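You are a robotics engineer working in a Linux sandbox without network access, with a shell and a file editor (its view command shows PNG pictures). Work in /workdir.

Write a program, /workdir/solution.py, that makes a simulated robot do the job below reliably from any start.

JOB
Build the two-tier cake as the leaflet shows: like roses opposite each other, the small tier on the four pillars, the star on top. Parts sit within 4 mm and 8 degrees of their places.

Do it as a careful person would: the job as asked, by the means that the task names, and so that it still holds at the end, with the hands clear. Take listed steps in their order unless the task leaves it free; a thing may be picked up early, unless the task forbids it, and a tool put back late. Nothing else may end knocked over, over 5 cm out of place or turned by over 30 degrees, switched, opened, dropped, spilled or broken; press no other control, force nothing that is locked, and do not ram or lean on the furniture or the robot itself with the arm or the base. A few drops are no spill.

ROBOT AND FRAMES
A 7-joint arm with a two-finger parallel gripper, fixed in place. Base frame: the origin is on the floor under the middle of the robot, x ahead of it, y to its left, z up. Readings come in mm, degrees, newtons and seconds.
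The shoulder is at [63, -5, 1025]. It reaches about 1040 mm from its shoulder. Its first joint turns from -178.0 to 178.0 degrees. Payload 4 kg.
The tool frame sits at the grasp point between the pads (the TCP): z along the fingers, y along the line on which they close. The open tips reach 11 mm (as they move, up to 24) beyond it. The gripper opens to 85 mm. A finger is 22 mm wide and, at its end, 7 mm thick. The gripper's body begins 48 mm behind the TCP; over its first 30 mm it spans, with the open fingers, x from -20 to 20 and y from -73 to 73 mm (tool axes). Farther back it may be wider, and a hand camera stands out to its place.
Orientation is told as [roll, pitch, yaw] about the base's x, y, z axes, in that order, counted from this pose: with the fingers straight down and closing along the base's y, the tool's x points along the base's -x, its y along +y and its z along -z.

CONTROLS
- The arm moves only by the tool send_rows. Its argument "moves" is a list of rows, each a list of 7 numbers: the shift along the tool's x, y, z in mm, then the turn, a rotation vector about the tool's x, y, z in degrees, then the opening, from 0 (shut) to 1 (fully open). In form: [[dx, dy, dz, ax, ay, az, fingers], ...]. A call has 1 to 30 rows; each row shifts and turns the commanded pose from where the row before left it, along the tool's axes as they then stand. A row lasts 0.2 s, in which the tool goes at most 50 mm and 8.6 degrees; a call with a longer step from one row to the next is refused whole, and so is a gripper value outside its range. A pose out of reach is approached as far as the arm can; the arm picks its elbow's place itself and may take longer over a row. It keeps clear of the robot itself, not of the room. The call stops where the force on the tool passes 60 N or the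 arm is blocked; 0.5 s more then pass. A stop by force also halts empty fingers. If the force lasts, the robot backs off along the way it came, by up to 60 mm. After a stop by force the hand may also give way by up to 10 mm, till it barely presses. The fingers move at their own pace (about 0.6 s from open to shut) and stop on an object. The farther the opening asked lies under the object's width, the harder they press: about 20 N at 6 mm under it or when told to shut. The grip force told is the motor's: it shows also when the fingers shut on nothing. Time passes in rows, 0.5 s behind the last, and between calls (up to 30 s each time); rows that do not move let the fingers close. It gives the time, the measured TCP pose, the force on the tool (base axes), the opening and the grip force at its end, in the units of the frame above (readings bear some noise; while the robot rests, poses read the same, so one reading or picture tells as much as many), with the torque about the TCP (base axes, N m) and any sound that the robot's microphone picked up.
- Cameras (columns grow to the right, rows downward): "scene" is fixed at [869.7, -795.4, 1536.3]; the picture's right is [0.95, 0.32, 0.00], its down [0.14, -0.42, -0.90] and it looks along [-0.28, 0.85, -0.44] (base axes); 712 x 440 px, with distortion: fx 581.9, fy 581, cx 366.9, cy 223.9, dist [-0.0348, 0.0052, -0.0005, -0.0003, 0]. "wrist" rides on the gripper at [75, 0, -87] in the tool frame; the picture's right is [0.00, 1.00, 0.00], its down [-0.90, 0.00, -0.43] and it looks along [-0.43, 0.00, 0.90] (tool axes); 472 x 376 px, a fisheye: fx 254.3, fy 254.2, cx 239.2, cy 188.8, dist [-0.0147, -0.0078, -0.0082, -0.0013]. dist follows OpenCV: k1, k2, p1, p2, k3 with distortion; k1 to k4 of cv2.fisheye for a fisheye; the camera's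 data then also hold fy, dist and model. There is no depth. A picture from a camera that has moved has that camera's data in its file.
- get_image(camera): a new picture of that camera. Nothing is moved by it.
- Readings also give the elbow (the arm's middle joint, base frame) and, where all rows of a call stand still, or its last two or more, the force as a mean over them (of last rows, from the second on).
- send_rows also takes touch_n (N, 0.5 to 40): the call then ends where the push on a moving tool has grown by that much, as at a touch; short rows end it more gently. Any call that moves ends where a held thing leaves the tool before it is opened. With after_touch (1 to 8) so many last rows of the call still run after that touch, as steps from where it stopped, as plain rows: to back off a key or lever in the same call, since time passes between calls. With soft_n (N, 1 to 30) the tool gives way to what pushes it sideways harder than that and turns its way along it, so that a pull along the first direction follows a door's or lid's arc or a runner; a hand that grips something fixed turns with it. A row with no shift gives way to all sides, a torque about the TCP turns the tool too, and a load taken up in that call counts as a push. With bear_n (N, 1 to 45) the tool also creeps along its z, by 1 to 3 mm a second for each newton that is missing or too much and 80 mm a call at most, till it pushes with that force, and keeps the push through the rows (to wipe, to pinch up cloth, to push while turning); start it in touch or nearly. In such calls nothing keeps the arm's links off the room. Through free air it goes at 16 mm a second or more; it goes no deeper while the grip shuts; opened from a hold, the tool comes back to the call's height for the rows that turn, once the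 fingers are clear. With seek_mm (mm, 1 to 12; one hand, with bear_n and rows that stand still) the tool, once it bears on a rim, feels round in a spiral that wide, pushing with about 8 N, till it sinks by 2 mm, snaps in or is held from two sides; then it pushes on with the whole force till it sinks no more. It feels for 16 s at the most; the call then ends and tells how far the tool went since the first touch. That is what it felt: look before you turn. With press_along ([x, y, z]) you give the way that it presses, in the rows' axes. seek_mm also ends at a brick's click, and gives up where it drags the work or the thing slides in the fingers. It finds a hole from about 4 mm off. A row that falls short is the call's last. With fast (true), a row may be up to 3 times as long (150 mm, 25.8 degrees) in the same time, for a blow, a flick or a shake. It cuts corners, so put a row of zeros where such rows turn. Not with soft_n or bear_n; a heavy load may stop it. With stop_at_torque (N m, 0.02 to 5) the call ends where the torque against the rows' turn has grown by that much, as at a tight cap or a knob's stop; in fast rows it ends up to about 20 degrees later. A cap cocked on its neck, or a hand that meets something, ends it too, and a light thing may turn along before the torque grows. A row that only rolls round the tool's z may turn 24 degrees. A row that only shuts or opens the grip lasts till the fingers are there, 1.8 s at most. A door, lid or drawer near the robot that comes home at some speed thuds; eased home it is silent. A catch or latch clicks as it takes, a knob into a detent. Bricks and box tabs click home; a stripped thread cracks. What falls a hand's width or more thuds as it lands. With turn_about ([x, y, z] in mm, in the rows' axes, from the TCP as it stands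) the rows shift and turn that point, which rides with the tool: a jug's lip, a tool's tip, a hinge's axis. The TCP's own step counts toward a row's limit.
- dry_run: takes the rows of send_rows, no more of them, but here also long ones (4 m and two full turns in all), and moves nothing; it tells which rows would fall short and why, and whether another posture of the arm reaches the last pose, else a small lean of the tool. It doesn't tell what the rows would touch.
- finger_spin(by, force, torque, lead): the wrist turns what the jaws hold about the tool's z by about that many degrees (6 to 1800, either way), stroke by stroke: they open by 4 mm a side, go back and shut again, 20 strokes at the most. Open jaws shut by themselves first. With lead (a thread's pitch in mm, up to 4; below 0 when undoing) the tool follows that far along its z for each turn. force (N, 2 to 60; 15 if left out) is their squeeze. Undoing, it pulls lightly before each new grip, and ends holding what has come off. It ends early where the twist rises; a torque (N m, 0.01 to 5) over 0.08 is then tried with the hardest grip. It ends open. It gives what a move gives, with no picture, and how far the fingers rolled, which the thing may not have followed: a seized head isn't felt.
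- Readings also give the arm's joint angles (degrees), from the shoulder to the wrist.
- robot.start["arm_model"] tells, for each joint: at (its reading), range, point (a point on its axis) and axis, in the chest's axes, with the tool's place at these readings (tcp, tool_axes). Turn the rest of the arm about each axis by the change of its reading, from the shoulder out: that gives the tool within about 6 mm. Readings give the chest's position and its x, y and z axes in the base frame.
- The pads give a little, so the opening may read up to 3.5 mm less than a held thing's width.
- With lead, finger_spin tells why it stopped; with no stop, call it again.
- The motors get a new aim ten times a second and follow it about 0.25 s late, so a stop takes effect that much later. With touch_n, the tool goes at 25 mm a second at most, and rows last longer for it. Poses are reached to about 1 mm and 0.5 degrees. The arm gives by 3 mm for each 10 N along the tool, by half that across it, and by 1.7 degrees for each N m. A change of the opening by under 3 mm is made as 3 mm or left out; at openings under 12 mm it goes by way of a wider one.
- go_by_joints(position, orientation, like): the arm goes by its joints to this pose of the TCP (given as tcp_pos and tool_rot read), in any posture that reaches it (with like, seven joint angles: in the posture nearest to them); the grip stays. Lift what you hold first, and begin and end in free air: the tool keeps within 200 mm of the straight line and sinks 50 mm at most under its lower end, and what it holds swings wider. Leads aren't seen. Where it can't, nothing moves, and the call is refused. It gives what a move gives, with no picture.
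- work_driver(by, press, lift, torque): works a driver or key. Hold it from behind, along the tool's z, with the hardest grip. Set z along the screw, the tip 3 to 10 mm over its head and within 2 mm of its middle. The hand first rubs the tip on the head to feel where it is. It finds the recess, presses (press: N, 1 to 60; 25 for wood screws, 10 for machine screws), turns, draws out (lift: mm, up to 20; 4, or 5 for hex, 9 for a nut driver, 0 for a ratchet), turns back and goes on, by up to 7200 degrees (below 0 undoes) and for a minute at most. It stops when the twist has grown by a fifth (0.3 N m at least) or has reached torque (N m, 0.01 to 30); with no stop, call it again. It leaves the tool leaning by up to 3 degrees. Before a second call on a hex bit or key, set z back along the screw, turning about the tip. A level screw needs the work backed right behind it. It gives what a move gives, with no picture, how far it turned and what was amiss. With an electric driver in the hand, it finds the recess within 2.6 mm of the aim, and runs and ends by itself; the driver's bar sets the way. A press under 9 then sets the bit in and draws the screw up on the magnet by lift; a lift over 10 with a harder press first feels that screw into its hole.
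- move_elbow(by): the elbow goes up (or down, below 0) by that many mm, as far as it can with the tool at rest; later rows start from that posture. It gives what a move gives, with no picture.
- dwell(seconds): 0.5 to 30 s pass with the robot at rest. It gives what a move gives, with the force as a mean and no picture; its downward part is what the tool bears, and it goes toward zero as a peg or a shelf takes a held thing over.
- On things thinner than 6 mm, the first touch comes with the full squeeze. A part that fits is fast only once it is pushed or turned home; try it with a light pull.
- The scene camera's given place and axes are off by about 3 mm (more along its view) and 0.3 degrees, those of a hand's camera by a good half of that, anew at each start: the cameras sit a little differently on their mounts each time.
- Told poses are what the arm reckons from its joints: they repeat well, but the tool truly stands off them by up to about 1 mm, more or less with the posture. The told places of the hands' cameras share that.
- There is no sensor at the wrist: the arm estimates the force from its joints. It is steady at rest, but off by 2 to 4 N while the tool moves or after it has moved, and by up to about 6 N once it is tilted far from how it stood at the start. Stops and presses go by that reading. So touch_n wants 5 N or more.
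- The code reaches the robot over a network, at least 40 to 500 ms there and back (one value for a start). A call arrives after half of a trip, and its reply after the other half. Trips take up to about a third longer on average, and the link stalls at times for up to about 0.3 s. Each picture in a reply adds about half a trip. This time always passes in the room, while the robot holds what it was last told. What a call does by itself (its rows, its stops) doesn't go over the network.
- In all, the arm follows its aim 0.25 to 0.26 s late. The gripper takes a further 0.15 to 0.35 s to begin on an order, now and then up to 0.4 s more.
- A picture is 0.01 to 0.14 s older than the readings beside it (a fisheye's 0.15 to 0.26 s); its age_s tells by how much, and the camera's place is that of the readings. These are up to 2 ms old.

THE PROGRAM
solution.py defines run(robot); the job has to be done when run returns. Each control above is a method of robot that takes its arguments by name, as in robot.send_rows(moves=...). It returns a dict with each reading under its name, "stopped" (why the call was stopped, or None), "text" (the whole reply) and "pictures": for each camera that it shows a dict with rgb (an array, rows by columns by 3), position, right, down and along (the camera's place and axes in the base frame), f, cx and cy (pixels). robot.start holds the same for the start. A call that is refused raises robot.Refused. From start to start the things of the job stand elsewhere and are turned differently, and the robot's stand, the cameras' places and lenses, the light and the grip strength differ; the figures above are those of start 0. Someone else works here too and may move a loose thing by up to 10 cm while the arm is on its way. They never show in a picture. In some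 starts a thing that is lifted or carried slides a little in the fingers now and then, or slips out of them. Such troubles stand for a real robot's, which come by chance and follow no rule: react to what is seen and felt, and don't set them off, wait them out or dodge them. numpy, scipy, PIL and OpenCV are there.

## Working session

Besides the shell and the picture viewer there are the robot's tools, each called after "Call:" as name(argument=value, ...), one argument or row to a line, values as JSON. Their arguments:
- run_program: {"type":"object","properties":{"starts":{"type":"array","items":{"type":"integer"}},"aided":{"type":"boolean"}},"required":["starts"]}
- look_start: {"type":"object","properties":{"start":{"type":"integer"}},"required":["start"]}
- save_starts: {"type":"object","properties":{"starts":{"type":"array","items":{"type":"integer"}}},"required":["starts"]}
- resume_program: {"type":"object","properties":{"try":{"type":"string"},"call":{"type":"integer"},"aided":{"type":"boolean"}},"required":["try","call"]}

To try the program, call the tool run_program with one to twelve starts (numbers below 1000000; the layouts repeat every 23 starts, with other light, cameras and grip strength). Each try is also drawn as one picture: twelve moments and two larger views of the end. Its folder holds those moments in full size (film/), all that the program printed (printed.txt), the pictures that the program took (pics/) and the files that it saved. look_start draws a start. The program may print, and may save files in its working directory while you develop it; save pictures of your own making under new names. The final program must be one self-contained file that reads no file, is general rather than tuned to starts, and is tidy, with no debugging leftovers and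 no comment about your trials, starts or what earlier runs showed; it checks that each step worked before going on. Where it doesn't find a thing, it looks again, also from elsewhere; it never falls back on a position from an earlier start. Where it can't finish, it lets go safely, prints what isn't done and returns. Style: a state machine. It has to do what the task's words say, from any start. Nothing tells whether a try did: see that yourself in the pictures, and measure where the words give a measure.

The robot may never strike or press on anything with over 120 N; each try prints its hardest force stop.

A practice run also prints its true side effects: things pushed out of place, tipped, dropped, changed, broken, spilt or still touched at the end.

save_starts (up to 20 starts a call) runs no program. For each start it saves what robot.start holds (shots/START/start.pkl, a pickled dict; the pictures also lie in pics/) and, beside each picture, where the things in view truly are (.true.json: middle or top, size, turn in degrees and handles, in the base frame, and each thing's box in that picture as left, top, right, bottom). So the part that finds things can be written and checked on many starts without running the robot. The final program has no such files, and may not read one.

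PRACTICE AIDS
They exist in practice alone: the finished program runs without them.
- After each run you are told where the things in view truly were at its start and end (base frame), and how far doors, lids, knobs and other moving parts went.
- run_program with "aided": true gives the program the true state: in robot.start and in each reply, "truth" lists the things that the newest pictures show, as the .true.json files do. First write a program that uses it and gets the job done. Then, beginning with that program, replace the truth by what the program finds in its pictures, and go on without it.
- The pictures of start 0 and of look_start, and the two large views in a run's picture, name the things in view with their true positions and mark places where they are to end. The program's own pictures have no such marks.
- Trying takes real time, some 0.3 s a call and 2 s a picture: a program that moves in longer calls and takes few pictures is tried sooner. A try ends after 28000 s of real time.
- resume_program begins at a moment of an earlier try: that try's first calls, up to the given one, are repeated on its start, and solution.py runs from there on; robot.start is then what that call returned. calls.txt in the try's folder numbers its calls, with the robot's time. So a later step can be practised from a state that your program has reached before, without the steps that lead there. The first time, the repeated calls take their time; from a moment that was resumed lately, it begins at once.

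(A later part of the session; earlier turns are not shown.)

```bash
cd /workdir && cat src/g_plan.py
```

```text
# --------------------------------------------------------------------------------------
# The parts and the room
# --------------------------------------------------------------------------------------
class Kind:
    """A sort of part. Round pieces (start, end, radius) along its axis enclose it."""

    def __init__(self, pieces, shape=None, sockets=()):
        self.pieces, self.shape, self.sockets, self.tip = pieces, shape, sockets, pieces[-1][1]
        self.rolls = np.arange(0.0, 360.0, 180.0 if shape is STAR_SHAPE else 10.0)
        self.spheres = np.pad(np.concatenate([
            ring(radius, 12 if radius < 30 else 36) + along * Z for start, end, radius in pieces
            for along in np.linspace(start, end, 2 + int((end - start) / 15))]), ((0, 0), (0, 1)))

    def solids(self, pose):
        if self is STAR:
            return [Box(pose, (-STAR_RADIUS, STAR_RADIUS), (-6, 6), (-STAR_RADIUS - 3, STAR_TIP))]
        return [Cylinder(pose.p, pose.axis, radius, start, end)
                for start, end, radius in self.pieces]


ROSE = Kind([(ROSE_TOP, ROSE_BASE, ROSE_RADIUS), (ROSE_BASE, ROSE_TIP, 2.5)], None, RACK_ROSE_SOCKETS)
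PILLAR = Kind([(PILLAR_TOP, PILLAR_CAP, 4.0), (PILLAR_CAP, PILLAR_BASE, PILLAR_RADIUS),
               (PILLAR_BASE, PILLAR_TIP, 5.5)], PILLAR_SHAPE, RACK_PILLAR_SOCKETS)
STAR = Kind([(-STAR_RADIUS, STAR_RADIUS, STAR_RADIUS), (STAR_RADIUS, STAR_TIP, 2.5)], STAR_SHAPE,
            [(0.0, 0.0)])
TIER = Kind([(0.0, PLATE_THICKNESS, PLATE_RADIUS), (PLATE_THICKNESS, TIER_HEIGHT, TIER_RADIUS + 3)])
SEATED = {ROSE: ROSE_TIP - ROSE_BASE, PILLAR: PILLAR_TIP - PILLAR_BASE, STAR: 47.0}   # tips' depths


class Load(namedtuple("Load", "kind hold width cost")):
    """A part in the hand: its pose in the tool frame and its width between the pads."""

    @property
    def opening(self):
        """How wide the fingers come and go."""
        return self.width + (SPARE_OPENING if self.width > STAR_THICKNESS - 1 else 7.5)

    def squared(self):
        """The load once the pads have turned a rose that they met a little askew."""
        axis = self.hold.axis
        rotation = tilting(axis, axis * [1, 0, 1]) if abs(axis[1]) < sin(50) else np.eye(3)
        return self._replace(hold=Pose(self.hold.p, rotation @ self.hold.R))


def loads(kind, width, slants, depths, offsets=(0,), along=0.0, skew=0.0):
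    """Ways to hold a part by the point that far along its axis, skew to the pads by that angle.

    Slants (from the fingers to the axis) and depths (beyond the TCP) come with their costs."""
    return [Load(kind, Pose(np.array([offset, 0.0, depth]), turn(Z, skew) @ turn(Y, slant))
                 .times(Pose(-along * Z, np.eye(3))), width,
                 slants[slant] + depths[depth] + abs(offset) / 10)
            for slant, depth, offset in itertools.product(slants, depths, offsets)]


# For inserting, a part is held so that the wrist camera sees its tip. Any hold will do for
# laying it down somewhere better: by the head's sides, by the stem, or by the head's ends.
ANY_SLANT = {side * slant: abs(slant - 90) / 60 for side in (-1, 1) for slant in range(30, 166, 15)}
STEEP_SLANT = {side * slant: abs(slant - 90) / 30 for side in (-1, 1) for slant in (72, 90, 108)}
TO_INSERT = {
    ROSE: loads(ROSE, 26.0, {20: 0.0, 28: 0.1, 12: 0.3, 36: 0.7}, {15: 0.0, 19: 0.5}, (0, -3)),
    PILLAR: loads(PILLAR, 22.0, {0: 0.0, 12: 0.5}, {0: 0.0, 8: 0.5}),
    STAR: loads(STAR, STAR_THICKNESS, {0: 0.0, 12: 0.7, 24: 1.5}, {16: 0.0}),
}
TO_LAY = {
    ROSE: loads(ROSE, 26.0, ANY_SLANT, {16: 0.0, 20: 0.6, 23: 1.5})
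    + loads(ROSE, 5.0, ANY_SLANT, {16: 1.5, 19: 1.8, 22: 2.5}, (0, -6, 6), along=28.0)
    + [load for skew, width, depth, cost in ((25, 27, 19, 2.1), (45, 27, 19, 2.6), (70, 23, 28, 5.0),
                                             (90, 20, 28, 4.5)) for side in (-1, 1)
       for load in loads(ROSE, width, STEEP_SLANT, {depth: cost}, (0, -5, 5), skew=side * skew)],
}


# The small tier bears no squeeze, so its plate is only wedged: it lies on the lower fingertip
# and levers against the upper pad. The fingers close while they lie parallel to the plate,
# which meanwhile tips about the stand's far edge. Stages: opening, plate's tilt, hand's pitch.
WEDGE_REACH, WEDGE_GAP, RELEASE = 53.0, 6.5, (24.0, -1.2)
WEDGE_STAGES = [(66.0, -2.0, 0.0), (50.0, 3.0, 0.0), (36.0, 4.0, 2.0), (24.0, 5.5, 4.0),
                (13.0, 6.5, 7.0), (WEDGE_GAP, 10.0, 4.0), (WEDGE_GAP, 12.5, 0.0),
                (WEDGE_GAP, 15.0, 0.0)]
TIER_LIFT, TIER_HOVER = 22.0, 20.0

# Joint angles by way of which the folded arm passes the mast and reaches out behind it.
ROUND_THE_MAST = [[60, -20, 0, 95, 0, 100, 90], [60, -50, 0, 95, 0, 110, 90],
                  [165, -50, 0, 95, 0, 110, 90], [168, -15, 0, 95, 0, 95, 90],
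                  [168, 25, 20, 100, 40, 70, 20], [165, 45, 45, 110, 60, 75, -50]]


class Wedge(namedtuple("Wedge", "angle offset side")):
    """A hold on the plate from that angle in the tier's frame, that far off the tier's middle."""

    @property
    def overhang(self):
        """How far the fingertip's nearest point passes the tier's middle."""
        return self.offset - np.clip(self.offset, -FINGER_WIDTH / 2, FINGER_WIDTH / 2)

    def way(self, tier):
        """From the point that bears the plate to the tier's middle."""
        return -tier.R @ heading(self.angle - np.degrees(np.arcsin(self.overhang / WEDGE_REACH)))

    def tipped(self, tier, tilt):
        """The level tier, raised on the hand's side about the far edge of its stand."""
        way = self.way(tier)
        return tier.turned(np.cross(Z, way), tilt, tier.p + STAND_RADIUS * way)

    def tool(self, tier, opening, tilt, pitch=0.0):
        """The tool pose whose lower fingertip bears the tipped plate."""
        tipped, pitched = self.tipped(tier, tilt), turn(np.cross(Z, self.way(tier)), pitch)
        forward, up = -pitched @ tier.R @ heading(np.float64(self.angle)), pitched @ Z
        left = np.cross(up, forward)
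        return Pose(tipped.p - WEDGE_REACH * self.way(tipped) + (self.offset - self.overhang) * left
                    - finger_tip(opening) * forward + opening / 2 * up, axes(forward, self.side * left))

    def load(self):
        """The tier as it is likely to hang in this hold."""
        tier, droop = Pose(np.zeros(3), np.eye(3)), np.interp(abs(self.offset), [12, 45], [14, 7.5])
        tool = self.tool(tier, WEDGE_GAP + 2, droop)
        return Load(TIER, tool.inverse().times(self.tipped(tier, droop)), WEDGE_GAP + 2, 0.0)


# A way to carry the small tier to its seat, its pose on the pillars. The arm takes its posture at
# the gate (joint angles); the ways lead from there to the plate, on with it, and back from it.
Carry = namedtuple("Carry", "kinematics wedge seat gate way_in way_over way_out")


# What the plate can rest on: the middles of round tops in the tier's frame, and their radius.
ON_PILLARS = (flat(PILLAR_HOLES) + PLATE_THICKNESS / 2 * Z, PILLAR_RADIUS)
ON_STAND = (np.zeros((1, 3)), STAND_RADIUS)


def perched(seat, rests, axis):
    """The tier tilted to that axis, bearing on the rest under its lowest side."""
    (middles, radius), rotation = rests, tilting(Z, axis) @ seat.R
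    low = middles[(middles @ rotation[2]).argmin()]
    return Pose(seat.apply(low) - rotation @ low + radius * length(axis[:2]) * Z, rotation)


def perching_tool(seat, rests, hold, tool):
    """The tool pose, turned from the given one only about z, that perches the held tier."""
    tier = tool.times(hold)
    yaw = seat.yaw - bearing(tilting(tier.axis, Z) @ tier.R[:, 0])
    return perched(seat, rests, turn(Z, yaw) @ tier.axis).times(hold.inverse())


def lift(grasp, load):
    """The way up with the load: out of its socket, or else back the way the fingers came."""
    standing = grasp.times(load.hold).axis[2] < -0.8
    if standing or grasp.axis[2] > -0.7:
        return (HOVER + max(SOCKET_DEPTH, standing * SEATED[load.kind])) * Z
    return -APPROACH * grasp.axis


def around(part, hold, rolls):
    """The tool poses that hold the part in that way, rolled about the part's axis."""
    return [Pose(part.p, part.R @ roll).times(hold.inverse()) for roll in turn(Z, rolls)]


def upright(kind, tip, across=X):
    """The pose of a part that stands with its tip there."""
    return Pose(tip + kind.tip * Z, axes(-Z, across))


def in_sockets(kind, bench):
    """The poses in which parts of that kind stand in the rack."""
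    return [upright(kind, bench.apply([x, y, RACK_HEIGHT - SOCKET_DEPTH]), bench.R[:, 0])
            for x, y in kind.sockets]


def sits_well(part, seat):
    distance, angle = part.gap(seat)
    return distance < 3.8 and angle < 6


def fixtures(bench):
    """The furniture and the fixed things that stand by the rack."""
    left, right, front, back = RACK_OUTLINE
    far = 2000.0
    return {
        "counter": [Box(bench, (COUNTER_END, far), (COUNTER_FRONT, far), (-far, 0))],
        "rack": [Box(bench, (left, right), (front, back), (0, RACK_HEIGHT))],
        "side table": [Box(bench, (-far, COUNTER_END + 15), (-270, far), (-far, -20))],
        "shelf": [Box(bench, (COUNTER_END - 100, far), (425, far), (0, 315))],
        "fountain kit": [Box(bench, (161, 212), (-79, 77), (0, 10)),
                         Cylinder(bench.apply([184, -48, 0]), Z, 14, 0, 152),
                         Cylinder(bench.apply([184, 42, 0]), Z, 27, 0, 156),
                         Cylinder(bench.apply([332, 12, 0]), Z, 95, 0, 45),
                         Box(bench, (440, far), (COUNTER_FRONT, far), (0, 200)),
                         Box(bench, (280, far), (205, far), (0, 290))],
    }


def cake_solids(cake):
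    return [Cylinder(cake.p, Z, CAKE_RADIUS + 2, -CAKE_HEIGHT, 1),
            Cylinder(cake.p, Z, BOARD_RADIUS, -CAKE_HEIGHT, 14 - CAKE_HEIGHT)]


def leaflet_solids(face):
    half = LEAFLET_WIDTH / 2 + 6
    return [Box(face, (-half, half), (0, LEAFLET_LENGTH + 6), (-120, 4))]


# --------------------------------------------------------------------------------------
# Planning
# --------------------------------------------------------------------------------------
FIRM = ("counter", "rack")      # things that a light touch does no harm


def wanted_gaps(places, ends):
    """How clear of things a way should stay, given the gaps at its two ends."""
    return np.minimum(18, np.minimum(ends[0] - 2 + 0.2 * length(places - places[0]),
                                     ends[1] - 2 + 0.2 * length(places - places[-1])))


class Planner:
    """Chooses poses and ways that are in reach and clear of things: {name: solids}."""

    def __init__(self, arm):
        self.arm, self.kinematics, self.things = arm, arm.kinematics, {}

    def gaps(self, poses, opening, load=None, ignored=()):
        """For each tool pose, how far the hand and its load stay from everything."""
        spheres = hand_spheres(opening)
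        if load is not None:
            held = load.kind.spheres.copy()
            held[:, :3] = load.hold.apply(held[:, :3])
            spheres = np.vstack([spheres, held])
        solids = [solid for name, solids in self.things.items() if name not in ignored
                  for solid in solids]
        return clearance(solids, *stacked(poses), spheres)

    def costs(self, options, opening, least, ample, load=None, ignored=()):
        """The cost of each option, a list of tool poses: inf if too tight or out of reach."""
        count = len(options[0])
        poses = [pose for option in options for pose in option]
        result = self.kinematics.strain(poses).reshape(-1, count).max(1)
        tightness = np.zeros(len(options))
        loose = [name for name in self.things if name not in FIRM]
        for (left_out, enough), stage in itertools.product(
                ((loose, least + 3), ([*FIRM, *ignored], ample)), range(count)):
            alive = np.flatnonzero(np.isfinite(result))
            if len(alive):
                gaps = self.gaps([options[i][stage] for i in alive], opening, load, left_out)
                tightness[alive] = np.maximum(tightness[alive], (enough - gaps) / (enough - least))
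                result[tightness > 1] = np.inf
        return result + 3 * tightness ** 2

    def detours(self, poses):
        """The cost of the wrist's turn from where it is to each pose."""
        joints = self.kinematics.solve(*stacked([self.arm.aim] + poses))[0]
        return np.abs(joints[1:] - joints[0])[:, 4:].max(1) / 180

    def viewpoint(self, eye, target, load=None):
        """A tool pose from which the camera, at or near eye, shows the target well; or None."""
        rows = {-0.25: 0.0, -0.05: 0.1, -0.45: 0.3}
        choices = list(itertools.product(rows, np.arange(0.0, 360.0, 20.0)))
        for rise, pull in ((0, 0), (30, 0), (0, 50), (60, 0), (0, 100), (110, 0), (40, 150)):
            place = eye + rise * Z - pull * self.kinematics.outward(eye)
            poses = [Pose(place, axes(target - place, heading(roll)) @ axes([0, row, 1], X).T)
                     .times(self.arm.camera.inverse()) for row, roll in choices]
            costs = self.costs([[pose] for pose in poses], self.arm.opening, 20, 35, load)
            costs += self.detours(poses) + [rows[row] for row, _ in choices]
            if costs.min() < 4:
                return poses[costs.argmin()]
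        return None

    def ways(self, start, goal):
        """Curves from start to goal, the most direct first."""
        joints = self.kinematics.solve(*stacked([start, goal]))[0]
        distance = length(goal.p - start.p)
        inward = -self.kinematics.outward((start.p + goal.p) / 2)
        for rise, pull, (early, late) in itertools.product(
                (0, 50, 110, 180, 270), (0, 110, -110), ((0, 1), (0.25, 0.75), (0.5, 1), (0, 0.5))):
            count = int(8 + (distance + 2 * rise) / 12 + np.abs(joints[1] - joints[0]).max() / 4)
            t = np.linspace(0, 1, count)[:, None]
            top = max(start.p[2], goal.p[2]) + rise
            handles = [p + (top - p[2]) * Z * (rise > 0) + pull * inward for p in (start.p, goal.p)]
            places = ((1 - t) ** 3 * start.p + 3 * t * (1 - t) ** 2 * handles[0]
                      + 3 * t ** 2 * (1 - t) * handles[1] + t ** 3 * goal.p)
            share = np.clip((t - early) / (late - early), 0, 1)
            share = share ** 2 * (3 - 2 * share)
            if start.gap(goal)[1] < 25:
                whole = Rotation.from_matrix(start.R.T @ goal.R).as_rotvec()
                rotations = start.R @ Rotation.from_rotvec(share * whole).as_matrix()
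            else:
                rotations = self.kinematics.tools(joints[0] + share * (joints[1] - joints[0]))[1]
            rotations[-1] = goal.R
            yield [Pose(p, R) for p, R in zip(places, rotations)]

    def route(self, start, goal, load):
        """A clear way from start (left out) to goal, or None."""
        ends = self.gaps([start, goal], self.arm.opening, load)
        for path in self.ways(start, goal):
            places, rotations = stacked(path)
            joints, strain = self.kinematics.solve(places, rotations)
            entered = np.isfinite(strain).argmax()
            if (not np.isfinite(strain[entered:]).all()
                    or np.abs(np.diff(joints[entered:], axis=0)).max(initial=0) > 70):
                continue
            if (self.gaps(path, self.arm.opening, load) > wanted_gaps(places, ends)).all():
                return path[1:]
        return None

    def home(self, towards=None):
        """An easy pose high over the counter's front."""
        outward = self.kinematics.outward(self.arm.aim.p if towards is None else towards)
        return Pose(self.kinematics.shoulder + 430 * outward + 190 * Z,
                    axes(-Z * cos(15) + outward * sin(15), outward))

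    def travel(self, goal, load=None):
        if not self.try_travel(goal, load):
            raise Trouble("no clear way to the next pose")

    def try_travel(self, goal, load=None):
        """Moves through free air to the goal, if need be by way of another posture.

        False if there is no way."""
        arm = self.arm
        path = self.route(arm.aim, goal, load)
        if path is None or not arm.reaches(path):
            self.reset_posture(load)
            path = self.route(arm.aim, goal, load)
            if path is None or not arm.reaches(path):
                return False
        if not arm.glide(path):
            raise Trouble(f"the arm did not arrive ({arm.stopped})")
        return True

    def reset_posture(self, load):
        arm, home = self.arm, self.home()
        path = self.route(arm.aim, home, load)
        if path is None or not arm.reaches(path):
            path = self.route(arm.aim, Pose(home.p, arm.aim.R), load)
        if path is None or not (arm.glide(path) or arm.pose.p[2] > home.p[2] - 40):
            raise Trouble("no clear way up")
        arm.jump(home, self.kinematics.solve(*stacked([home]))[0][0])

    def pick_options(self, name, parts, load, rolls):
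        """The tool poses that take the part, at any of its poses, in that way; and their costs."""
        grasps = [grasp for part in parts for grasp in around(part, load.hold, rolls)]
        options = [[grasp.shifted(share * way) for way in (-APPROACH * grasp.axis, lift(grasp, load))
                    for share in (0.4, 1.0)] + [grasp] for grasp in grasps]
        return grasps, load.cost + self.costs(options, load.opening, 2, 12, ignored=[name])

    def insert_options(self, load, hole, depth, across):
        """The tool poses that hold the load with its tip in the hole's mouth, and their costs."""
        tools = around(upright(load.kind, hole, across), load.hold, load.kind.rolls)
        options = [[tool.shifted(-depth * Z), tool.shifted(-depth * Z - 30 * tool.axis),
                    tool.shifted(HOVER * Z), tool.shifted(60 * Z)] for tool in tools]
        return tools, self.costs(options, load.opening, 4, 14)

    def resting_places(self, name, kind, bench):
        """(cost, pose) for the poses in which the part could lie free, the best to take it from first."""
        others = [solid for key, solids in self.things.items() for solid in solids
                  if key not in (name, *FIRM)]
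        height = kind.pieces[0][2] + 1.5
        spots = [(x, -52, RACK_HEIGHT + height) for x in range(-100, 101, 25)]
        spots += [(x, y, height) for x in range(-110, 111, 55) for y in (90, 130, 170)]
        parts = [Pose(bench.apply(spot), axes(heading(bench.yaw + angle), Z))
                 for spot in spots for angle in np.arange(0.0, 360.0, 22.5)]
        free = np.minimum(clearance(others, *stacked(parts), kind.spheres), 12 + 9 * clearance(
            self.things["rack"], *stacked(parts), kind.spheres))
        parts = [part for part, gap in zip(parts, free) if gap > 14]
        again = np.min([self.pick_options(name, parts, load, np.array([0.0, 180.0]))[1]
                        .reshape(-1, 2).min(1) for load in TO_INSERT[kind]], axis=0)
        costs = np.minimum(again, 6.0) + (np.maximum(45 - free[free > 14], 0) / 20) ** 2
        return [(costs[i], parts[i]) for i in np.argsort(costs)]

    def lay_options(self, name, load, places):
        """The tool poses that lay the load at one of these resting places, and their costs."""
        tools, costs = self.pick_options(name, [part for _, part in places], load._replace(cost=0.0),
                                         np.array([0.0, 180.0]))
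        return tools, costs + np.repeat([cost for cost, _ in places], 2)

    def plan_pick(self, name, part, choices, onward):
        """The cheapest (cost, tool pose, load), counting the cost onward(load); or None."""
        best = (np.inf, None, None)
        for load in sorted(choices, key=lambda load: load.cost):
            if load.cost >= best[0]:
                break
            grasps, costs = self.pick_options(name, [part], load, load.kind.rolls)
            costs += self.detours(grasps) / 3
            if costs.min() < best[0]:
                best = min(best, (costs.min() + onward(load.squared()), grasps[costs.argmin()], load),
                           key=lambda plan: plan[0])
        return best if np.isfinite(best[0]) else None

    def level_route(self, kinematics, start, goal, opening, load=None):
        """The roomiest way that is found for a hand that turns only about z on it, or None."""
        ends = self.gaps([start, goal], opening, load)
        whole = Rotation.from_matrix(start.R.T @ goal.R).as_rotvec()

        def curve(bends, count):
            t = (1 - cos(np.linspace(0, 180, count)))[:, None] / 2
            offsets = np.hstack([4 * t * (1 - t) ** 3, 6 * (t - t * t) ** 2, 4 * t ** 3 * (1 - t)]) @ bends
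            places = start.p + t * (goal.p - start.p) + offsets[:, :3]
            rotations = turn(Z, offsets[:, 3]) @ start.R @ Rotation.from_rotvec(t * whole).as_matrix()
            path, margins = list(map(Pose, places, rotations)), kinematics.margins(places, rotations)
            spare = self.gaps(path, opening, load) - wanted_gaps(places, ends)
            cost = (np.mean(np.logaddexp(0, 4 - margins) ** 2) + np.mean(np.logaddexp(0, 2 - spare) ** 2)
                    + length(np.diff(places, axis=0)).sum() / 150 + np.abs(bends[:, 3]).sum() / 100)
            return cost, path[1:] if margins.min() > 0 and spare.min() > 0 else None

        random, spread = np.random.default_rng(0), np.array([60.0, 60.0, 60.0, 12.0])
        best = [(np.inf, np.array([[0, 0, 70.0, 0]] * 3))]
        for round_ in range(14):
            middle = np.mean([bends for _, bends in best], axis=0)
            trials = [middle] + list(middle + spread * 0.85 ** round_ * random.normal(size=(24, 3, 4)))
            best = sorted(best + [(curve(bends, 24)[0], bends) for bends in trials],
                          key=lambda entry: entry[0])[:4]
            path = curve(best[0][1], 80)[1] if round_ > 3 else None
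            if path is not None:
                return path
        return None

    def tolls(self, kinematics, poses, opening):
        """What the tightness of each level pose near the plate costs: inf if it can't be taken."""
        margins = kinematics.margins(*stacked(poses))
        tolls = np.where(margins > 0.5, 7 * np.exp(-np.maximum(margins, 0) / 3), np.inf)
        for ignored, weight in ((["small tier"], 0.0), (["small tier", "counter", "stand"], 4.0)):
            alive = np.flatnonzero(np.isfinite(tolls))
            if len(alive):
                gaps = self.gaps([poses[i] for i in alive], opening, ignored=ignored)
                tolls[alive] += np.where(gaps > 1.5, weight * np.exp(-np.maximum(gaps, 0) / 3), np.inf)
        return tolls

    def beside_plate(self, kinematics, tool, opening, tier, way):
        """The pose from which the fingers slide level, about along way, to the tool pose."""
        column, best = Cylinder(tier.p, Z, PLATE_RADIUS, -15, 40), (np.inf, None)
        for angle in (0, -25, 25, -50, 50, -70, 70):
            path = [tool.shifted(-far * turn(Z, angle) @ way) for far in np.arange(5.0, 80.0, 5.0)]
            out = clearance([column], *stacked(path), hand_spheres(opening)) > 5
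            path = path[:out.argmax() + 1]
            toll = self.tolls(kinematics, path + [path[-1].shifted(30 * Z)], opening).max()
            if out.any() and toll + abs(angle) / 100 < best[0]:
                best = toll + abs(angle) / 100, path[-1]
        return best[1]

    def gate(self, kinematics, tool):
        """The joint angles for a pose high above the tool's, where there is room to spare."""
        poses = [Pose(np.array([tool.p[0] + x, tool.p[1] + y, COUNTER_HEIGHT + z]), tool.R)
                 for x, y, z in itertools.product((0, -70, 70, 140), (0, -70, 70), (310, 370))]
        joints, costs = kinematics.solve(*stacked(poses))
        costs += length(stacked(poses)[0] - tool.p) / 200 + 9 * (self.gaps(poses, FULL_OPENING) < 50)
        return joints[costs.argmin()]

    def carry(self, kinematics, wedge, tier, seat):
        """The carry with that wedge, or None if one of its ways is not found."""
        wide, load = WEDGE_STAGES[0][0], wedge.load()
        entry, end = wedge.tool(tier, *WEDGE_STAGES[0]), wedge.tool(seat, *RELEASE)
        before = self.beside_plate(kinematics, entry, wide, tier, wedge.way(tier))
        after = self.beside_plate(kinematics, end, RELEASE[0], seat, end.axis)
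        held = [wedge.tool(tier, *stage) for stage in WEDGE_STAGES[4:]]
        lifted = held[-1].shifted(TIER_LIFT * Z)
        hover = perching_tool(seat, ON_PILLARS, load.hold, lifted).shifted(TIER_HOVER * Z)
        if before is None or after is None or np.isinf(self.tolls(kinematics, held + [lifted, hover], 13.0).max()):
            return None
        gate, ways, other = self.gate(kinematics, before), [], Planner(self.arm)
        top = Pose(*kinematics.tools(gate))
        for standing, start, goal, opening in ((None, lifted, hover, load.width), (tier, top, before, wide),
                                               (seat, after, top, RELEASE[0])):
            other.things = {**self.things, "small tier": TIER.solids(standing) if standing else []}
            ways.append(other.level_route(kinematics, start, goal, opening, None if standing else load))
            if ways[-1] is None:
                return None
        return Carry(kinematics, wedge, seat, gate, ways[1], ways[0], [after] + ways[2])

    def carries(self, postures, tier, seat):
        """Yields ways to carry the small tier to its seat, the best first and no two much alike."""
        wedges = [Wedge(angle, offset * sign, side) for angle in np.arange(0.0, 360.0, 3.0)
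                  for offset in (3, 11, 19, 27, 36, 45, 53) for sign in (-1, 1) for side in (-1, 1)]
        entries = [wedge.tool(tier, *WEDGE_STAGES[0]) for wedge in wedges]
        seats = [nearest_quarter(seat, tier.yaw + angle) for angle in (0, -90, 90)]
        drafts = []
        for kinematics, goal in itertools.product(postures, seats):
            tolls = self.tolls(kinematics, entries, WEDGE_STAGES[0][0])
            usable = [wedge for wedge, toll in zip(wedges, tolls) if np.isfinite(toll)]
            if usable:
                ends = [wedge.tool(goal, *RELEASE) for wedge in usable]
                costs = (tolls[np.isfinite(tolls)] + self.tolls(kinematics, ends, RELEASE[0])
                         + 0.5 * kinematics.behind + abs(wrap(goal.yaw - tier.yaw)) / 120)
                drafts += [(cost + (wedge.offset / 30) ** 2, kinematics, wedge, goal)
                           for cost, wedge in zip(costs, usable) if np.isfinite(cost)]
        tried = []
        for _, kinematics, wedge, goal in sorted(drafts, key=lambda draft: draft[0]):
            mark = np.array([wedge.angle / 5, wedge.offset / 12, wedge.side, kinematics.behind * 2, goal.yaw])
            if all(np.abs(mark - other).max() > 1 for other in tried):
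                tried.append(mark)
                carry = self.carry(kinematics, wedge, tier, goal)
                if carry is not None:
                    yield carry
```

```bash
cd /workdir && sed -n 285,392p src/h_job.py
```

```text
            arm.grip(asked)
            if not max(asked + 1.5, 0.58 * load.width) < arm.opening < 1.42 * load.width:
                raise Trouble(f"the fingers shut to {arm.opening} mm")
        self.load, self.attempts = load.squared(), 0
        self.forget(self.target)
        arm.straight(arm.aim.shifted(lift(grasp, load)), step=8.0)
        self.check_load()
        return State.INSERT if self.places is None else State.LAY

    def shows(self, part, view):
        """Whether the view bears out the part's pose. A pillar or star that is gone is forgotten."""
        if part.kind is ROSE:
            return rose_shows(view, part.colour, part.pose)
        floor = part.pose.p[2] - part.kind.tip + SOCKET_DEPTH
        score = fit_outline([view], part.kind.shape, part.pose, (2, 2, 0.5, 1.5, 1.5, 3), floor=floor)[1]
        note('there', round(score, 2))
        if score < FAINT_OUTLINE + 0.05:
            self.lost_at = part.pose.p
            self.forget(self.target)
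        return self.target in self.parts

    def check_load(self):
        if self.arm.opening < self.load.width / 2:
            raise Trouble("the part has left the fingers")

    def let_go(self):
        self.arm.grip(self.load.opening)
        self.load = None

    def draw_back(self):
        self.arm.straight(self.arm.aim.shifted(-APPROACH * self.arm.aim.axis), step=10.0)

    def lay(self):
        """Puts the part down where it can be taken up better."""
        arm, load = self.arm, self.load
        tools, costs = self.planner.lay_options(self.target, load, self.places)
        if np.isinf(costs.min()):
            raise Trouble("there is no place to put the part down")
        tool = tools[costs.argmin()]
        self.planner.travel(tool.shifted(0.7 * lift(tool, load)), load)
        self.check_load()
        arm.straight(tool, step=5.0, touch_n=6)
        self.let_go()
        self.draw_back()
        self.target = self.note(Part(load.kind, self.step.colour, tool.times(load.hold)))
        self.layings += 1
        return State.CHOOSE

    def insert_options(self, load):
        return self.planner.insert_options(load, self.hole(self.step), GUIDED[load.kind],
                                           self.cake.R[:, 0])

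    def held_part(self, view, hole):
        """The pose of the part in the hand, over that hole."""
        kind, guess = self.load.kind, view.tool.times(self.load.hold)
        icing = (hole, TIER_RADIUS - 8) if kind is STAR else (self.cake.p, CAKE_RADIUS - 8)
        part = held_rose(view, guess) if kind is ROSE \
            else swung_to(guess, kind, view.eye, held_tip(view, kind, guess, hole, icing))
        if part is None:
            raise Trouble("the part's tip does not show")
        return part

    def insert_tool(self, hole):
        """The tool pose for the hole, best with icing behind the tip; another at each attempt."""
        tools, costs = self.insert_options(self.load)
        if np.isinf(costs.min()):
            raise Trouble("the hole can not be reached with this hold")
        sights = unit([(hole - tool.apply(self.arm.camera.p)) * [1, 1, 0] for tool in tools])
        outward = np.maximum(sights @ unit(hole - self.cake.p), 0) * (self.load.kind is PILLAR)
        detours = np.abs(self.planner.detours(tools) - 0.3 * (self.attempts % 3))
        best = (costs + 0.5 * outward + detours / (1 if self.attempts else 3)).argmin()
        return tools[best], sights[best]

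    def insert(self):
        """Guides the tip into its hole along the line of sight, lowers the part and lets go."""
        arm, kind, hole = self.arm, self.step.kind, self.hole(self.step)
        try:
            tool, sight = self.insert_tool(hole)
        finally:
            self.attempts += 1
        across = tool.times(self.load.hold).R[:, 0]
        hover = HOVER * Z + ((18 if kind is PILLAR else 11) - 6 * (self.attempts % 2)) * sight
        self.planner.travel(tool.shifted(hover), self.load)
        for _ in range(4):
            self.check_load()
            view = arm.look()
            hole = dark_spot(view, hole, HOLE_SIZE[kind], 5.0)
            if hole is None:
                self.relocate_cake()
                raise Trouble("the hole is not where it was")
            part = self.held_part(view, hole)
            note('tilt', angle_between(part.axis, -Z).round(1), 'hole', hole - self.hole(self.step))
            if angle_between(part.axis, -Z) < 130 / kind.tip:
                break
            tool = upright(kind, hole, across).times(part.inverse()).times(view.tool)
            arm.straight(tool.shifted(hover), step=8.0, swing=3.0)
        else:
            raise Trouble("the part does not come upright")

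        tip = part.apply(kind.tip * Z)
        mouth = arm.aim.shifted(hole - tip)
        path = line(arm.aim, mouth.shifted(7 * unit(view.eye - tip)), 5.0)
        path += line(path[-1], mouth.shifted(-1 * Z), 2.5)
        path += line(path[-1], mouth.shifted(-GUIDED[kind] * Z), 3.0 if kind is ROSE else 4.0)
        self.push_in(path)
        note('depth', round(mouth.p[2] - arm.pose.p[2], 1))
        if mouth.p[2] - arm.pose.p[2] < ENTERED:
            raise Trouble("the part does not go into its hole")
```

```bash
cd /workdir && cat src/a_head.py src/b_cam.py src/d_arm.py; cat dev/run.py dev/hooks.py dev/x4.py mk.sh
```

```text
"""Builds the two-tier cake of the leaflet: roses, pillars, small tier, star.

Lengths are in mm, angles in degrees, places in the robot's base frame unless noted.
"""
import enum
import functools
import itertools
from collections import namedtuple

import cv2
import numpy as np
from scipy import ndimage
from scipy.optimize import least_squares
from scipy.spatial.transform import Rotation

# --------------------------------------------------------------------------------------
# Dimensions of the kit and of the hand
# --------------------------------------------------------------------------------------
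COUNTER_HEIGHT = 850.0          # nominal; measured anew from the large tier
CAKE_HEIGHT, CAKE_RADIUS, BOARD_RADIUS = 82.0, 101.0, 125.0
ROSE_HOLES = [(78.0, 0), (0, 78.0), (-78.0, 0), (0, -78.0)]
PILLAR_HOLES = [(46.7, 46.7), (-46.7, 46.7), (-46.7, -46.7), (46.7, -46.7)]
ROSE_HOLE, PILLAR_HOLE, PLATE_HOLE, STAR_HOLE = 6.9, 12.1, 10.3, 7.5    # diameters

# The bench frame has its origin on the counter under the star's socket in the rack,
# x along the rack, away from the cakes, and y towards the wall.
RACK_HEIGHT, SOCKET_DEPTH = 30.0, 25.0
RACK_OUTLINE = (-130.0, 130.0, -82.0, 21.0)
RACK_ROSE_SOCKETS = [(-90.0, -60.0), (-30.0, -60.0), (30.0, -60.0), (90.0, -60.0)]
RACK_PILLAR_SOCKETS = [(-112.0, 0), (-60.0, 0), (60.0, 0), (112.0, 0)]
COUNTER_FRONT, COUNTER_END = -124.0, -665.0
SEARCH_SPOTS = [(150, -50), (20, -50), (-110, -50), (-110, 80), (20, 80), (150, 80), (150, 210),
                (20, 210), (-110, 210), (-240, 100), (-240, -30), (-370, -30), (-370, 100)]
LEAFLET_WIDTH, LEAFLET_LENGTH, LEAFLET_LEAN = 420.0, 303.0, 29.0

# A part's own origin is the point by which it is gripped; its axis runs to its tip.
ROSE_TIP, ROSE_BASE, ROSE_MIDDLE, ROSE_TOP, ROSE_RADIUS = 40.0, 9.5, 1.5, -9.0, 13.0
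PILLAR_TIP, PILLAR_BASE, PILLAR_CAP, PILLAR_TOP, PILLAR_RADIUS = 106.0, 36.0, -12.0, -24.0, 11.0
STAR_TIP, STAR_RADIUS, STAR_NOTCH, STAR_THICKNESS = 72.0, 26.0, 11.0, 6.0
PLATE_RADIUS, PLATE_THICKNESS, STAND_HEIGHT, STAND_RADIUS = 82.0, 4.0, 45.0, 36.0
TIER_RADIUS, TIER_HEIGHT = 50.0, 52.0

FULL_OPENING, FINGER_WIDTH = 85.0, 22.0
SPARE_OPENING = 11.0            # how much wider than a part the fingers come and go
APPROACH, HOVER = 45.0, 20.0    # the last straight way to a part; a tip's height over its hole
MAST, MAST_RADIUS, LINK_RADIUS = np.array([-61.0, 174.0]), 30.0, 52.0    # on the robot's stand

X, Y, Z = np.eye(3)
FINGERS_DOWN = np.diag([-1.0, 1.0, -1.0])


class Trouble(Exception):
    """A step did not work; the state machine decides how to go on."""


# --------------------------------------------------------------------------------------
# Geometry
# --------------------------------------------------------------------------------------
def unit(v):
    v = np.asarray(v, float)
    return v / np.maximum(np.linalg.norm(v, axis=-1, keepdims=True), 1e-9)


def length(v):
    return np.linalg.norm(v, axis=-1)


def dot(a, b):
    return np.sum(a * b, axis=-1)


def sin(angle):
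    return np.sin(np.radians(angle))


def cos(angle):
    return np.cos(np.radians(angle))


def angle_between(a, b):
    return np.degrees(np.arccos(np.clip(dot(unit(a), unit(b)), -1, 1)))


def heading(angle):
    """The level direction at that angle from the base's x."""
    return np.stack([cos(angle), sin(angle), np.zeros_like(angle, float)], -1)


def bearing(v):
    return np.degrees(np.arctan2(v[..., 1], v[..., 0]))


def wrap(angle, period=360.0):
    return (angle + period / 2) % period - period / 2


def turn(axis, angle):
    return Rotation.from_rotvec(unit(axis) * np.asarray(angle, float)[..., None],
                                degrees=True).as_matrix()


def axes(z, x):
    """The rotation with that z axis whose x axis is nearest to x."""
    z = unit(z)
    x = unit(x - z * dot(x, z)[..., None])
    z = np.broadcast_to(z, x.shape)
    return np.stack([x, np.cross(z, x), z], -1)


def tilting(start, end):
    """The shortest rotation that takes the direction start to end."""
    return turn(np.cross(start, end) + 1e-9 * X, angle_between(start, end))


def to_segment(point, start, end):
    share = np.clip(dot(point - start, end - start) / (dot(end - start, end - start) + 1e-9), 0, 1)
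    return length(start + share[..., None] * (end - start) - point)


def ring(radius, count=24):
    return radius * heading(np.arange(count) * 360.0 / count)


def flat(points):
    """Points of a plane as points in space."""
    return np.pad(np.asarray(points, float), ((0, 0), (0, 1)))


class Pose(namedtuple("Pose", "p R")):
    """A place and a rotation."""

    def apply(self, points):
        return np.asarray(points, float) @ self.R.T + self.p

    def local(self, points):
        return (np.asarray(points, float) - self.p) @ self.R

    def times(self, other):
        return Pose(self.apply(other.p), self.R @ other.R)

    def inverse(self):
        return Pose(-self.p @ self.R, self.R.T)

    def shifted(self, by):
        return Pose(self.p + by, self.R)

    def turned(self, axis, angle, about):
        rotation = turn(axis, angle)
        return Pose(about + rotation @ (self.p - about), rotation @ self.R)

    def gap(self, other):
        """Distance and angle to another pose."""
        angle = Rotation.from_matrix(self.R.T @ other.R).magnitude()
        return length(other.p - self.p), np.degrees(angle)

    @property
    def yaw(self):
        return bearing(self.R[:, 0])

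    @property
    def axis(self):
        return self.R[:, 2]


def level_pose(x, y, z, yaw):
    return Pose(np.array([x, y, z], float), turn(Z, yaw))


def stacked(poses):
    return np.array([pose.p for pose in poses]), np.array([pose.R for pose in poses])


def line(start, goal, step=8.0, swing=4.0):
    """Poses along the straight way from start (left out) to goal."""
    distance, angle = start.gap(goal)
    count = int(max(1, np.ceil(distance / step), np.ceil(angle / swing)))
    shares = np.arange(1, count + 1)[:, None] / count
    whole = Rotation.from_matrix(start.R.T @ goal.R).as_rotvec()
    rotations = start.R @ Rotation.from_rotvec(shares * whole).as_matrix()
    return [Pose(p, R) for p, R in zip(start.p + shares * (goal.p - start.p), rotations)]


# --------------------------------------------------------------------------------------
# The wrist camera
# --------------------------------------------------------------------------------------
class View:
    """A fisheye picture. mount is the shared, calibrated error of the camera's seat."""

    def __init__(self, picture, tool, opening, mount):
        self.rgb = np.asarray(picture["rgb"], np.float32)
        self.tool, self.opening, self.mount = tool, opening, mount
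        left, _, right = np.linalg.svd(
            np.column_stack([picture["right"], picture["down"], picture["along"]]))
        self.told = Pose(np.array(picture["position"], float), left @ right)
        self.focal = np.array([picture["f"], picture["fy"]], float)
        self.centre = np.array([picture["cx"], picture["cy"]], float)
        self.lens = np.r_[np.asarray(picture["dist"], float)[::-1], 1.0]
        self.tints = {}

    @property
    def pose(self):
        error = Rotation.from_rotvec(self.mount[3:], degrees=True).as_matrix()
        return self.told.times(Pose(self.mount[:3], error))

    @property
    def eye(self):
        return self.told.apply(self.mount[:3])

    def project(self, points):
        q = self.pose.local(points)
        off_axis = np.maximum(np.hypot(q[..., 0], q[..., 1]), 1e-9)
        angle = np.arctan2(off_axis, q[..., 2])
        bent = angle * np.polyval(self.lens, np.minimum(angle, 1.2) ** 2)
        return q[..., :2] * (bent / off_axis)[..., None] * self.focal + self.centre

    def ray(self, pixels):
        offset = (np.asarray(pixels, float) - self.centre) / self.focal
        bent = angle = np.maximum(length(offset), 1e-9)
        for _ in range(10):
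            angle = bent / np.polyval(self.lens, np.minimum(angle, 1.2) ** 2)
        return np.concatenate([offset * (np.sin(angle) / bent)[..., None],
                               np.cos(angle)[..., None]], -1) @ self.pose.R.T

    def on_plane(self, pixels, point, normal=Z):
        rays = self.ray(pixels)
        return self.eye + rays * (dot(point - self.eye, normal) / dot(rays, normal))[..., None]

    def sample(self, image, points):
        """The image's values where these points show."""
        pixels = self.project(points).astype(np.float32)
        rows = np.resize(pixels, (-(-pixels.size // 2048), 1024, 2))
        values = cv2.remap(image, rows, None, cv2.INTER_LINEAR)
        values = values.reshape((-1,) + image.shape[2:])[:pixels.size // 2]
        return values.reshape(pixels.shape[:-1] + image.shape[2:])

    @property
    def unhidden(self):
        """1 where the picture shows the room, 0 on the hand and beyond the lens's rim."""
        if not hasattr(self, "_unhidden"):
            mask = np.zeros(self.rgb.shape[:2], np.float32)
            cv2.circle(mask, tuple(int(c) for c in self.centre), int(0.99 * self.focal[0]), 1.0, -1)
            mask[:2] = mask[-2:] = mask[:, :2] = mask[:, -2:] = 0
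            for corners in finger_solids(self.opening):
                pixels = self.project(self.tool.apply(corners)).round().astype(np.int32)
                cv2.fillConvexPoly(mask, cv2.convexHull(pixels), 0.0)
            self._unhidden = cv2.erode(mask, np.ones((3, 3), np.uint8))
        return self._unhidden

    def sees(self, points):
        return self.sample(self.unhidden, points) > 0.99

    def scale(self, point):
        """Pixels for each mm at that point."""
        return self.focal[0] / length(point - self.eye)


def intersect(eyes, rays):
    """The point nearest to all rays, and its largest distance from one."""
    eyes, rays = np.asarray(eyes), np.asarray(rays)
    across = np.eye(3) - rays[:, :, None] * rays[:, None, :]
    point = np.linalg.lstsq(across.sum(0), np.einsum("nij,nj->i", across, eyes), rcond=None)[0]
    return point, length(np.einsum("nij,nj->ni", across, point - eyes)).max()


# --------------------------------------------------------------------------------------
# Moving the arm
# --------------------------------------------------------------------------------------
class Arm:
    """The robot in absolute poses: pose is the measured one, aim the commanded one."""

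    def __init__(self, robot):
        self.robot = robot
        self.kinematics = Kinematics(robot.start)
        self.mount = np.zeros(6)
        self.read(robot.start)
        self.aim = self.pose
        self.asked = min(self.opening, FULL_OPENING)
        self.camera = self.pose.inverse().times(
            View(robot.start["pictures"]["wrist"], self.pose, self.opening, self.mount).told)

    def read(self, reply):
        rotation = Rotation.from_euler("xyz", reply["tool_rot"], degrees=True).as_matrix()
        self.pose = Pose(np.array(reply["tcp_pos"], float), rotation @ FINGERS_DOWN)
        self.opening, self.squeeze = reply["grip_width"], reply["grip_force"]
        self.force = np.array(reply["ft_force"], float)
        self.joints = np.array(reply["joint angles"], float)
        self.stopped = reply.get("stopped")

    def rows(self, path):
        result = []
        for before, after in zip([self.aim] + path, path):
            step = before.inverse().times(after)
            swing = Rotation.from_matrix(step.R).as_rotvec(degrees=True)
            result.append([float(v) for v in (*step.p, *swing, self.asked / FULL_OPENING)])
        return result

    def follow(self, path, **guard):
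        """Goes through the poses, a row each. False if the arm was stopped or fell short."""
        path = path + path[-1:]
        for first in range(0, len(path), 30):
            piece = path[first:first + 30]
            self.read(self.robot.send_rows(moves=self.rows(piece), **guard))
            self.aim = piece[-1]
            distance, angle = self.pose.gap(self.aim)
            if self.stopped or distance > 6 or angle > 3:
                self.aim = self.pose
                return False
        return True

    def straight(self, goal, step=20.0, swing=6.0, **guard):
        return self.follow(line(self.aim, goal, step, swing), **guard)

    def glide(self, path, step=45.0, swing=8.0):
        """Follows a finely sampled path with a soft start and end."""
        gaps = np.array([a.gap(b) for a, b in zip([self.aim] + path, path)])
        effort = np.r_[0, np.cumsum(np.maximum(gaps[:, 0] / step, gaps[:, 1] / swing) + 1e-6)]
        count = int(np.ceil(effort[-1])) + 3
        speeds = np.minimum(np.minimum(np.arange(1, count + 1), np.arange(count, 0, -1)) / 3, 1)
        poses, result = [self.aim] + path, []
        for mark in np.interp(np.cumsum(speeds) / speeds.sum() * effort[-1], effort,
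                              np.arange(len(poses))):
            index = min(int(mark), len(path) - 1)
            step_between = poses[index].inverse().times(poses[index + 1])
            share = mark - index
            swing_between = Rotation.from_matrix(step_between.R).as_rotvec()
            result.append(poses[index].times(Pose(
                share * step_between.p, Rotation.from_rotvec(share * swing_between).as_matrix())))
        return self.follow(result)

    def reaches(self, path):
        """Asks the robot whether it can follow the path from its present posture."""
        picks = np.unique(np.linspace(0, len(path) - 1, min(len(path), 28)).round().astype(int))
        reply = self.robot.dry_run(moves=self.rows([path[i] for i in picks]))
        return "fall short" not in reply["text"]

    def jump(self, goal, like):
        """Changes the posture; for free air only."""
        orientation = Rotation.from_matrix(goal.R @ FINGERS_DOWN).as_euler("xyz", degrees=True)
        try:
            self.read(self.robot.go_by_joints(position=goal.p.tolist(), like=[float(v) for v in like],
                                              orientation=orientation.tolist()))
        except self.robot.Refused:
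            return False
        arrived = not self.stopped and self.pose.gap(goal)[0] < 6
        self.aim = goal if arrived else self.pose
        return arrived

    def hop(self, joints):
        return self.jump(Pose(*self.kinematics.tools(joints)), joints)

    def grip(self, opening):
        self.asked = float(np.clip(opening, 0, FULL_OPENING))
        self.read(self.robot.send_rows(moves=self.rows([self.aim])))

    def rest(self):
        self.read(self.robot.dwell(seconds=0.5))

    def look(self):
        picture = self.robot.get_image(camera="wrist")["pictures"]["wrist"]
        view = View(picture, self.pose, self.opening, self.mount)
        view.tool = view.told.times(self.camera.inverse())
        return view


import time as _time, traceback as _tb
_SKIP = globals().get('_SKIP', ())
def _wrap(name):
    f = getattr(Job, name)
    def g(self):
        t = _time.process_time(); c = _STATE['call']; n = len(_LOG); r = None
        try:
            r = f(self); return r
        finally:
            l = self.load; x = ''
            if l is not None: x = 'hold %s ax %s w %s' % (l.hold.p, l.hold.axis.round(2).tolist(), self.arm.opening)
            if name in ('find',) and self.target in self.parts: p = self.parts[self.target].pose; x = '%s tilt %.0f' % (self.bench.local(p.p), angle_between(p.axis, -Z))
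            _NOTES.append('%s/%s c%d v%d-%d cpu%.0f t%s %s' % (self.step.name if self.step else '', name, c, n, len(_LOG), _time.process_time() - t, (_STATE.get('last') or {}).get('time_s'), x))
    setattr(Job, name, g)
_NOTES = []
for _s in State:
    if hasattr(Job, _s.name.lower()): _wrap(_s.name.lower())
_print = print
def print(*a):
    _NOTES.append('      ' + ' '.join(map(str, a))); _print(*a)
def note(*a): _NOTES.append('      ' + ' '.join(map(str, a)))
def run(robot):
    job = Job(_Spy(robot)); _STATE['job'] = job
    for s in _SKIP: STEPS.remove([x for x in STEPS if x.name == s][0])
    try: job.run()
    except Exception: print(_tb.format_exc()[-1500:])
    finally:
        _save(); open('notes.txt', 'w').write('\n'.join(_NOTES) + '\n')
        _pk.dump(dict(cake=job.cake and tuple(job.cake), bench=job.bench and tuple(job.bench), tier=job.tier and tuple(job.tier), mount=job.arm.mount), open('job.pkl', 'wb'))


# ===== development hooks =====
import pickle as _pk
np.set_printoptions(precision=1, suppress=True, linewidth=200)
_LOG = []
_STATE = {'call': 0, 'truth': None, 'tag': ''}
class _Spy:
    def __init__(s, robot): s._r = robot; s.start = robot.start; s.Refused = robot.Refused
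    def __getattr__(s, name):
        f = getattr(s._r, name)
        def call(**k):
            _STATE['call'] += 1
            o = f(**k)
            if 'truth' in o: _STATE['truth'] = o['truth']
            if name == 'dry_run':
                if 'fall short' in o['text']: note('   dry:', o['text'][:260])
            elif name != 'get_image':
                _STATE['last'] = {a: b for a, b in o.items() if a not in ('pictures', 'truth')}
                _CALLS.append('%d %s n=%s %s t=%s p=%s r=%s F=%s T=%s w=%s g=%s j=%s %s %s' % (_STATE['call'], name, len(k.get('moves', [])), {a: b for a, b in k.items() if a != 'moves'}, o.get('time_s'), o.get('tcp_pos'), o.get('tool_rot'), o.get('ft_force'), o.get('ft_torque'), o.get('grip_width'), o.get('grip_force'), o.get('joint angles'), o.get('stopped'), [l for l in o['text'].split('\n') if l.split(':')[0] not in _STD]))
                extra = [l for l in o['text'].split('\n') if l.split(':')[0] not in _STD and 'joints allow' not in l and 'mean force' not in l and 'stops so far' not in l and not l.startswith('stopped')]
                if o.get('stopped') or extra: print('   call', _STATE['call'], (o.get('stopped') or '')[:70], extra, o.get('ft_force'))
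            return o
        return call
_CALLS = []
_STD = ('time_s', 'tcp_pos', 'tool_rot', 'ft_force', 'ft_torque', 'grip_width', 'grip_force', 'joint angles', 'elbow', 'chest position', 'chest axes')
_look = Arm.look
def _spy_look(self):
    v = _look(self)
    import inspect
    v.tag = _STATE['tag'] or '/'.join(f.function for f in inspect.stack()[1:4][::-1])
    v.n = len(_LOG)
    _LOG.append(dict(tag=v.tag, call=_STATE['call'], rgb=v.rgb.astype(np.uint8), told=tuple(v.told), tool=tuple(v.tool), opening=v.opening, focal=v.focal, centre=v.centre, lens=v.lens, mount=self.mount.copy(), truth=_STATE['truth'], last=_STATE.get('last'), hold=(lambda l: l and tuple(l.hold))(getattr(_STATE.get('job'),'load',None)), step=(lambda x: x and x.name)(getattr(_STATE.get('job'),'step',None))))
    return v
Arm.look = _spy_look
def _save():
    for i in range(0, len(_LOG), 60): _pk.dump(_LOG[i:i + 60], open('views%02d.pkl' % (i // 60), 'wb'))
    open('moves.txt', 'w').write('\n'.join(_CALLS))
_choose=Job.choose
def _c(self):
    if not self.done:
        self.done=STEPS[:8]; self.note_cake(self.cake)
    return _choose(self)
Job.choose=_c
BASE=WEDGE_STAGES[1:5]
VARIANTS={'A':WEDGE_STAGES[5:],
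 'B':[(9.5,11.,2.),(9.5,14.,0.),(9.5,16.,0.),(6.5,16.,0.)],
 'C':[(13.,10.,3.),(13.,14.,0.),(6.5,14.,0.)],
 'D':[(13.,10.,3.),(13.,14.,0.),(8.,14.,0.)],
 'E':[(8.,10.,3.),(8.,13.,0.),(8.,16.,0.)]}
ORDER='EDCBA'*3
def _lift(self):
    arm,wedge=self.arm,self.carry.wedge
    print(wedge); home=self.tier; y0=None
    for name in ORDER:
        seen,score=fit_outline([arm.look()],TIER_SHAPE,self.tier,(3,3,1.5,.3,.3,.1))
        t=[t for t in _STATE['truth']['things'] if 'small' in t['name']][0] if isinstance(_STATE['truth'],dict) else [t for t in _STATE['truth'] if 'small' in t['name']][0]
        y0=t['yaw'] if y0 is None else y0
        self.tier=Pose(seen.p,home.R)
        if length(seen.p-home.p)>9 or score<.3: print('off',seen.p-home.p,score); break
        off=self.tier.p-home.p
        arm.straight(wedge.tool(self.tier,*WEDGE_STAGES[0]).shifted(-1.5*wedge.way(self.tier)),step=4.,touch_n=8)
        self.load=wedge.load(); self.wedge_stages(self.tier,BASE); out=[]
        for st in VARIANTS[name]:
            self.wedge_stages(self.tier,[st]); out.append('%s/%s'%(arm.opening,arm.squeeze))
        arm.straight(arm.aim.shifted(TIER_LIFT*Z),step=4.); out.append('up %s/%s'%(arm.opening,arm.squeeze))
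        try: self.measure_hold(arm.look())
        except Trouble: break
        tier=arm.aim.times(self.load.hold); lower=-np.sign(arm.aim.R[2,1])*Y
        reach=min(length(tier.local(arm.aim.apply(finger_tip(7)*Z+4*lower+x*X))[:2]) for x in np.linspace(-11,11,12))
        arm.straight(arm.aim.shifted(40*Z),step=10.); arm.straight(arm.aim.shifted(-40*Z),step=10.); out.append('%s/%s'%(arm.opening,arm.squeeze))
        print(name,off[:2],t['yaw']-y0,' '.join(out[-5:]),'tilt %.0f reach %.0f'%(angle_between(tier.axis,Z),reach))
        self.tier=home; self.unwedge()
        arm.straight(self.carry.way_in[-1],step=5.)
    return State.DONE
Job.lift_tier=_lift
#!/bin/bash
# usage: mk.sh [extra files]  -> solution.py (and lib.py for offline use)
cd /workdir; cat src/[a-w]_*.py > lib.py; cat lib.py "$@" > solution.py; python3 -m py_compile solution.py
```

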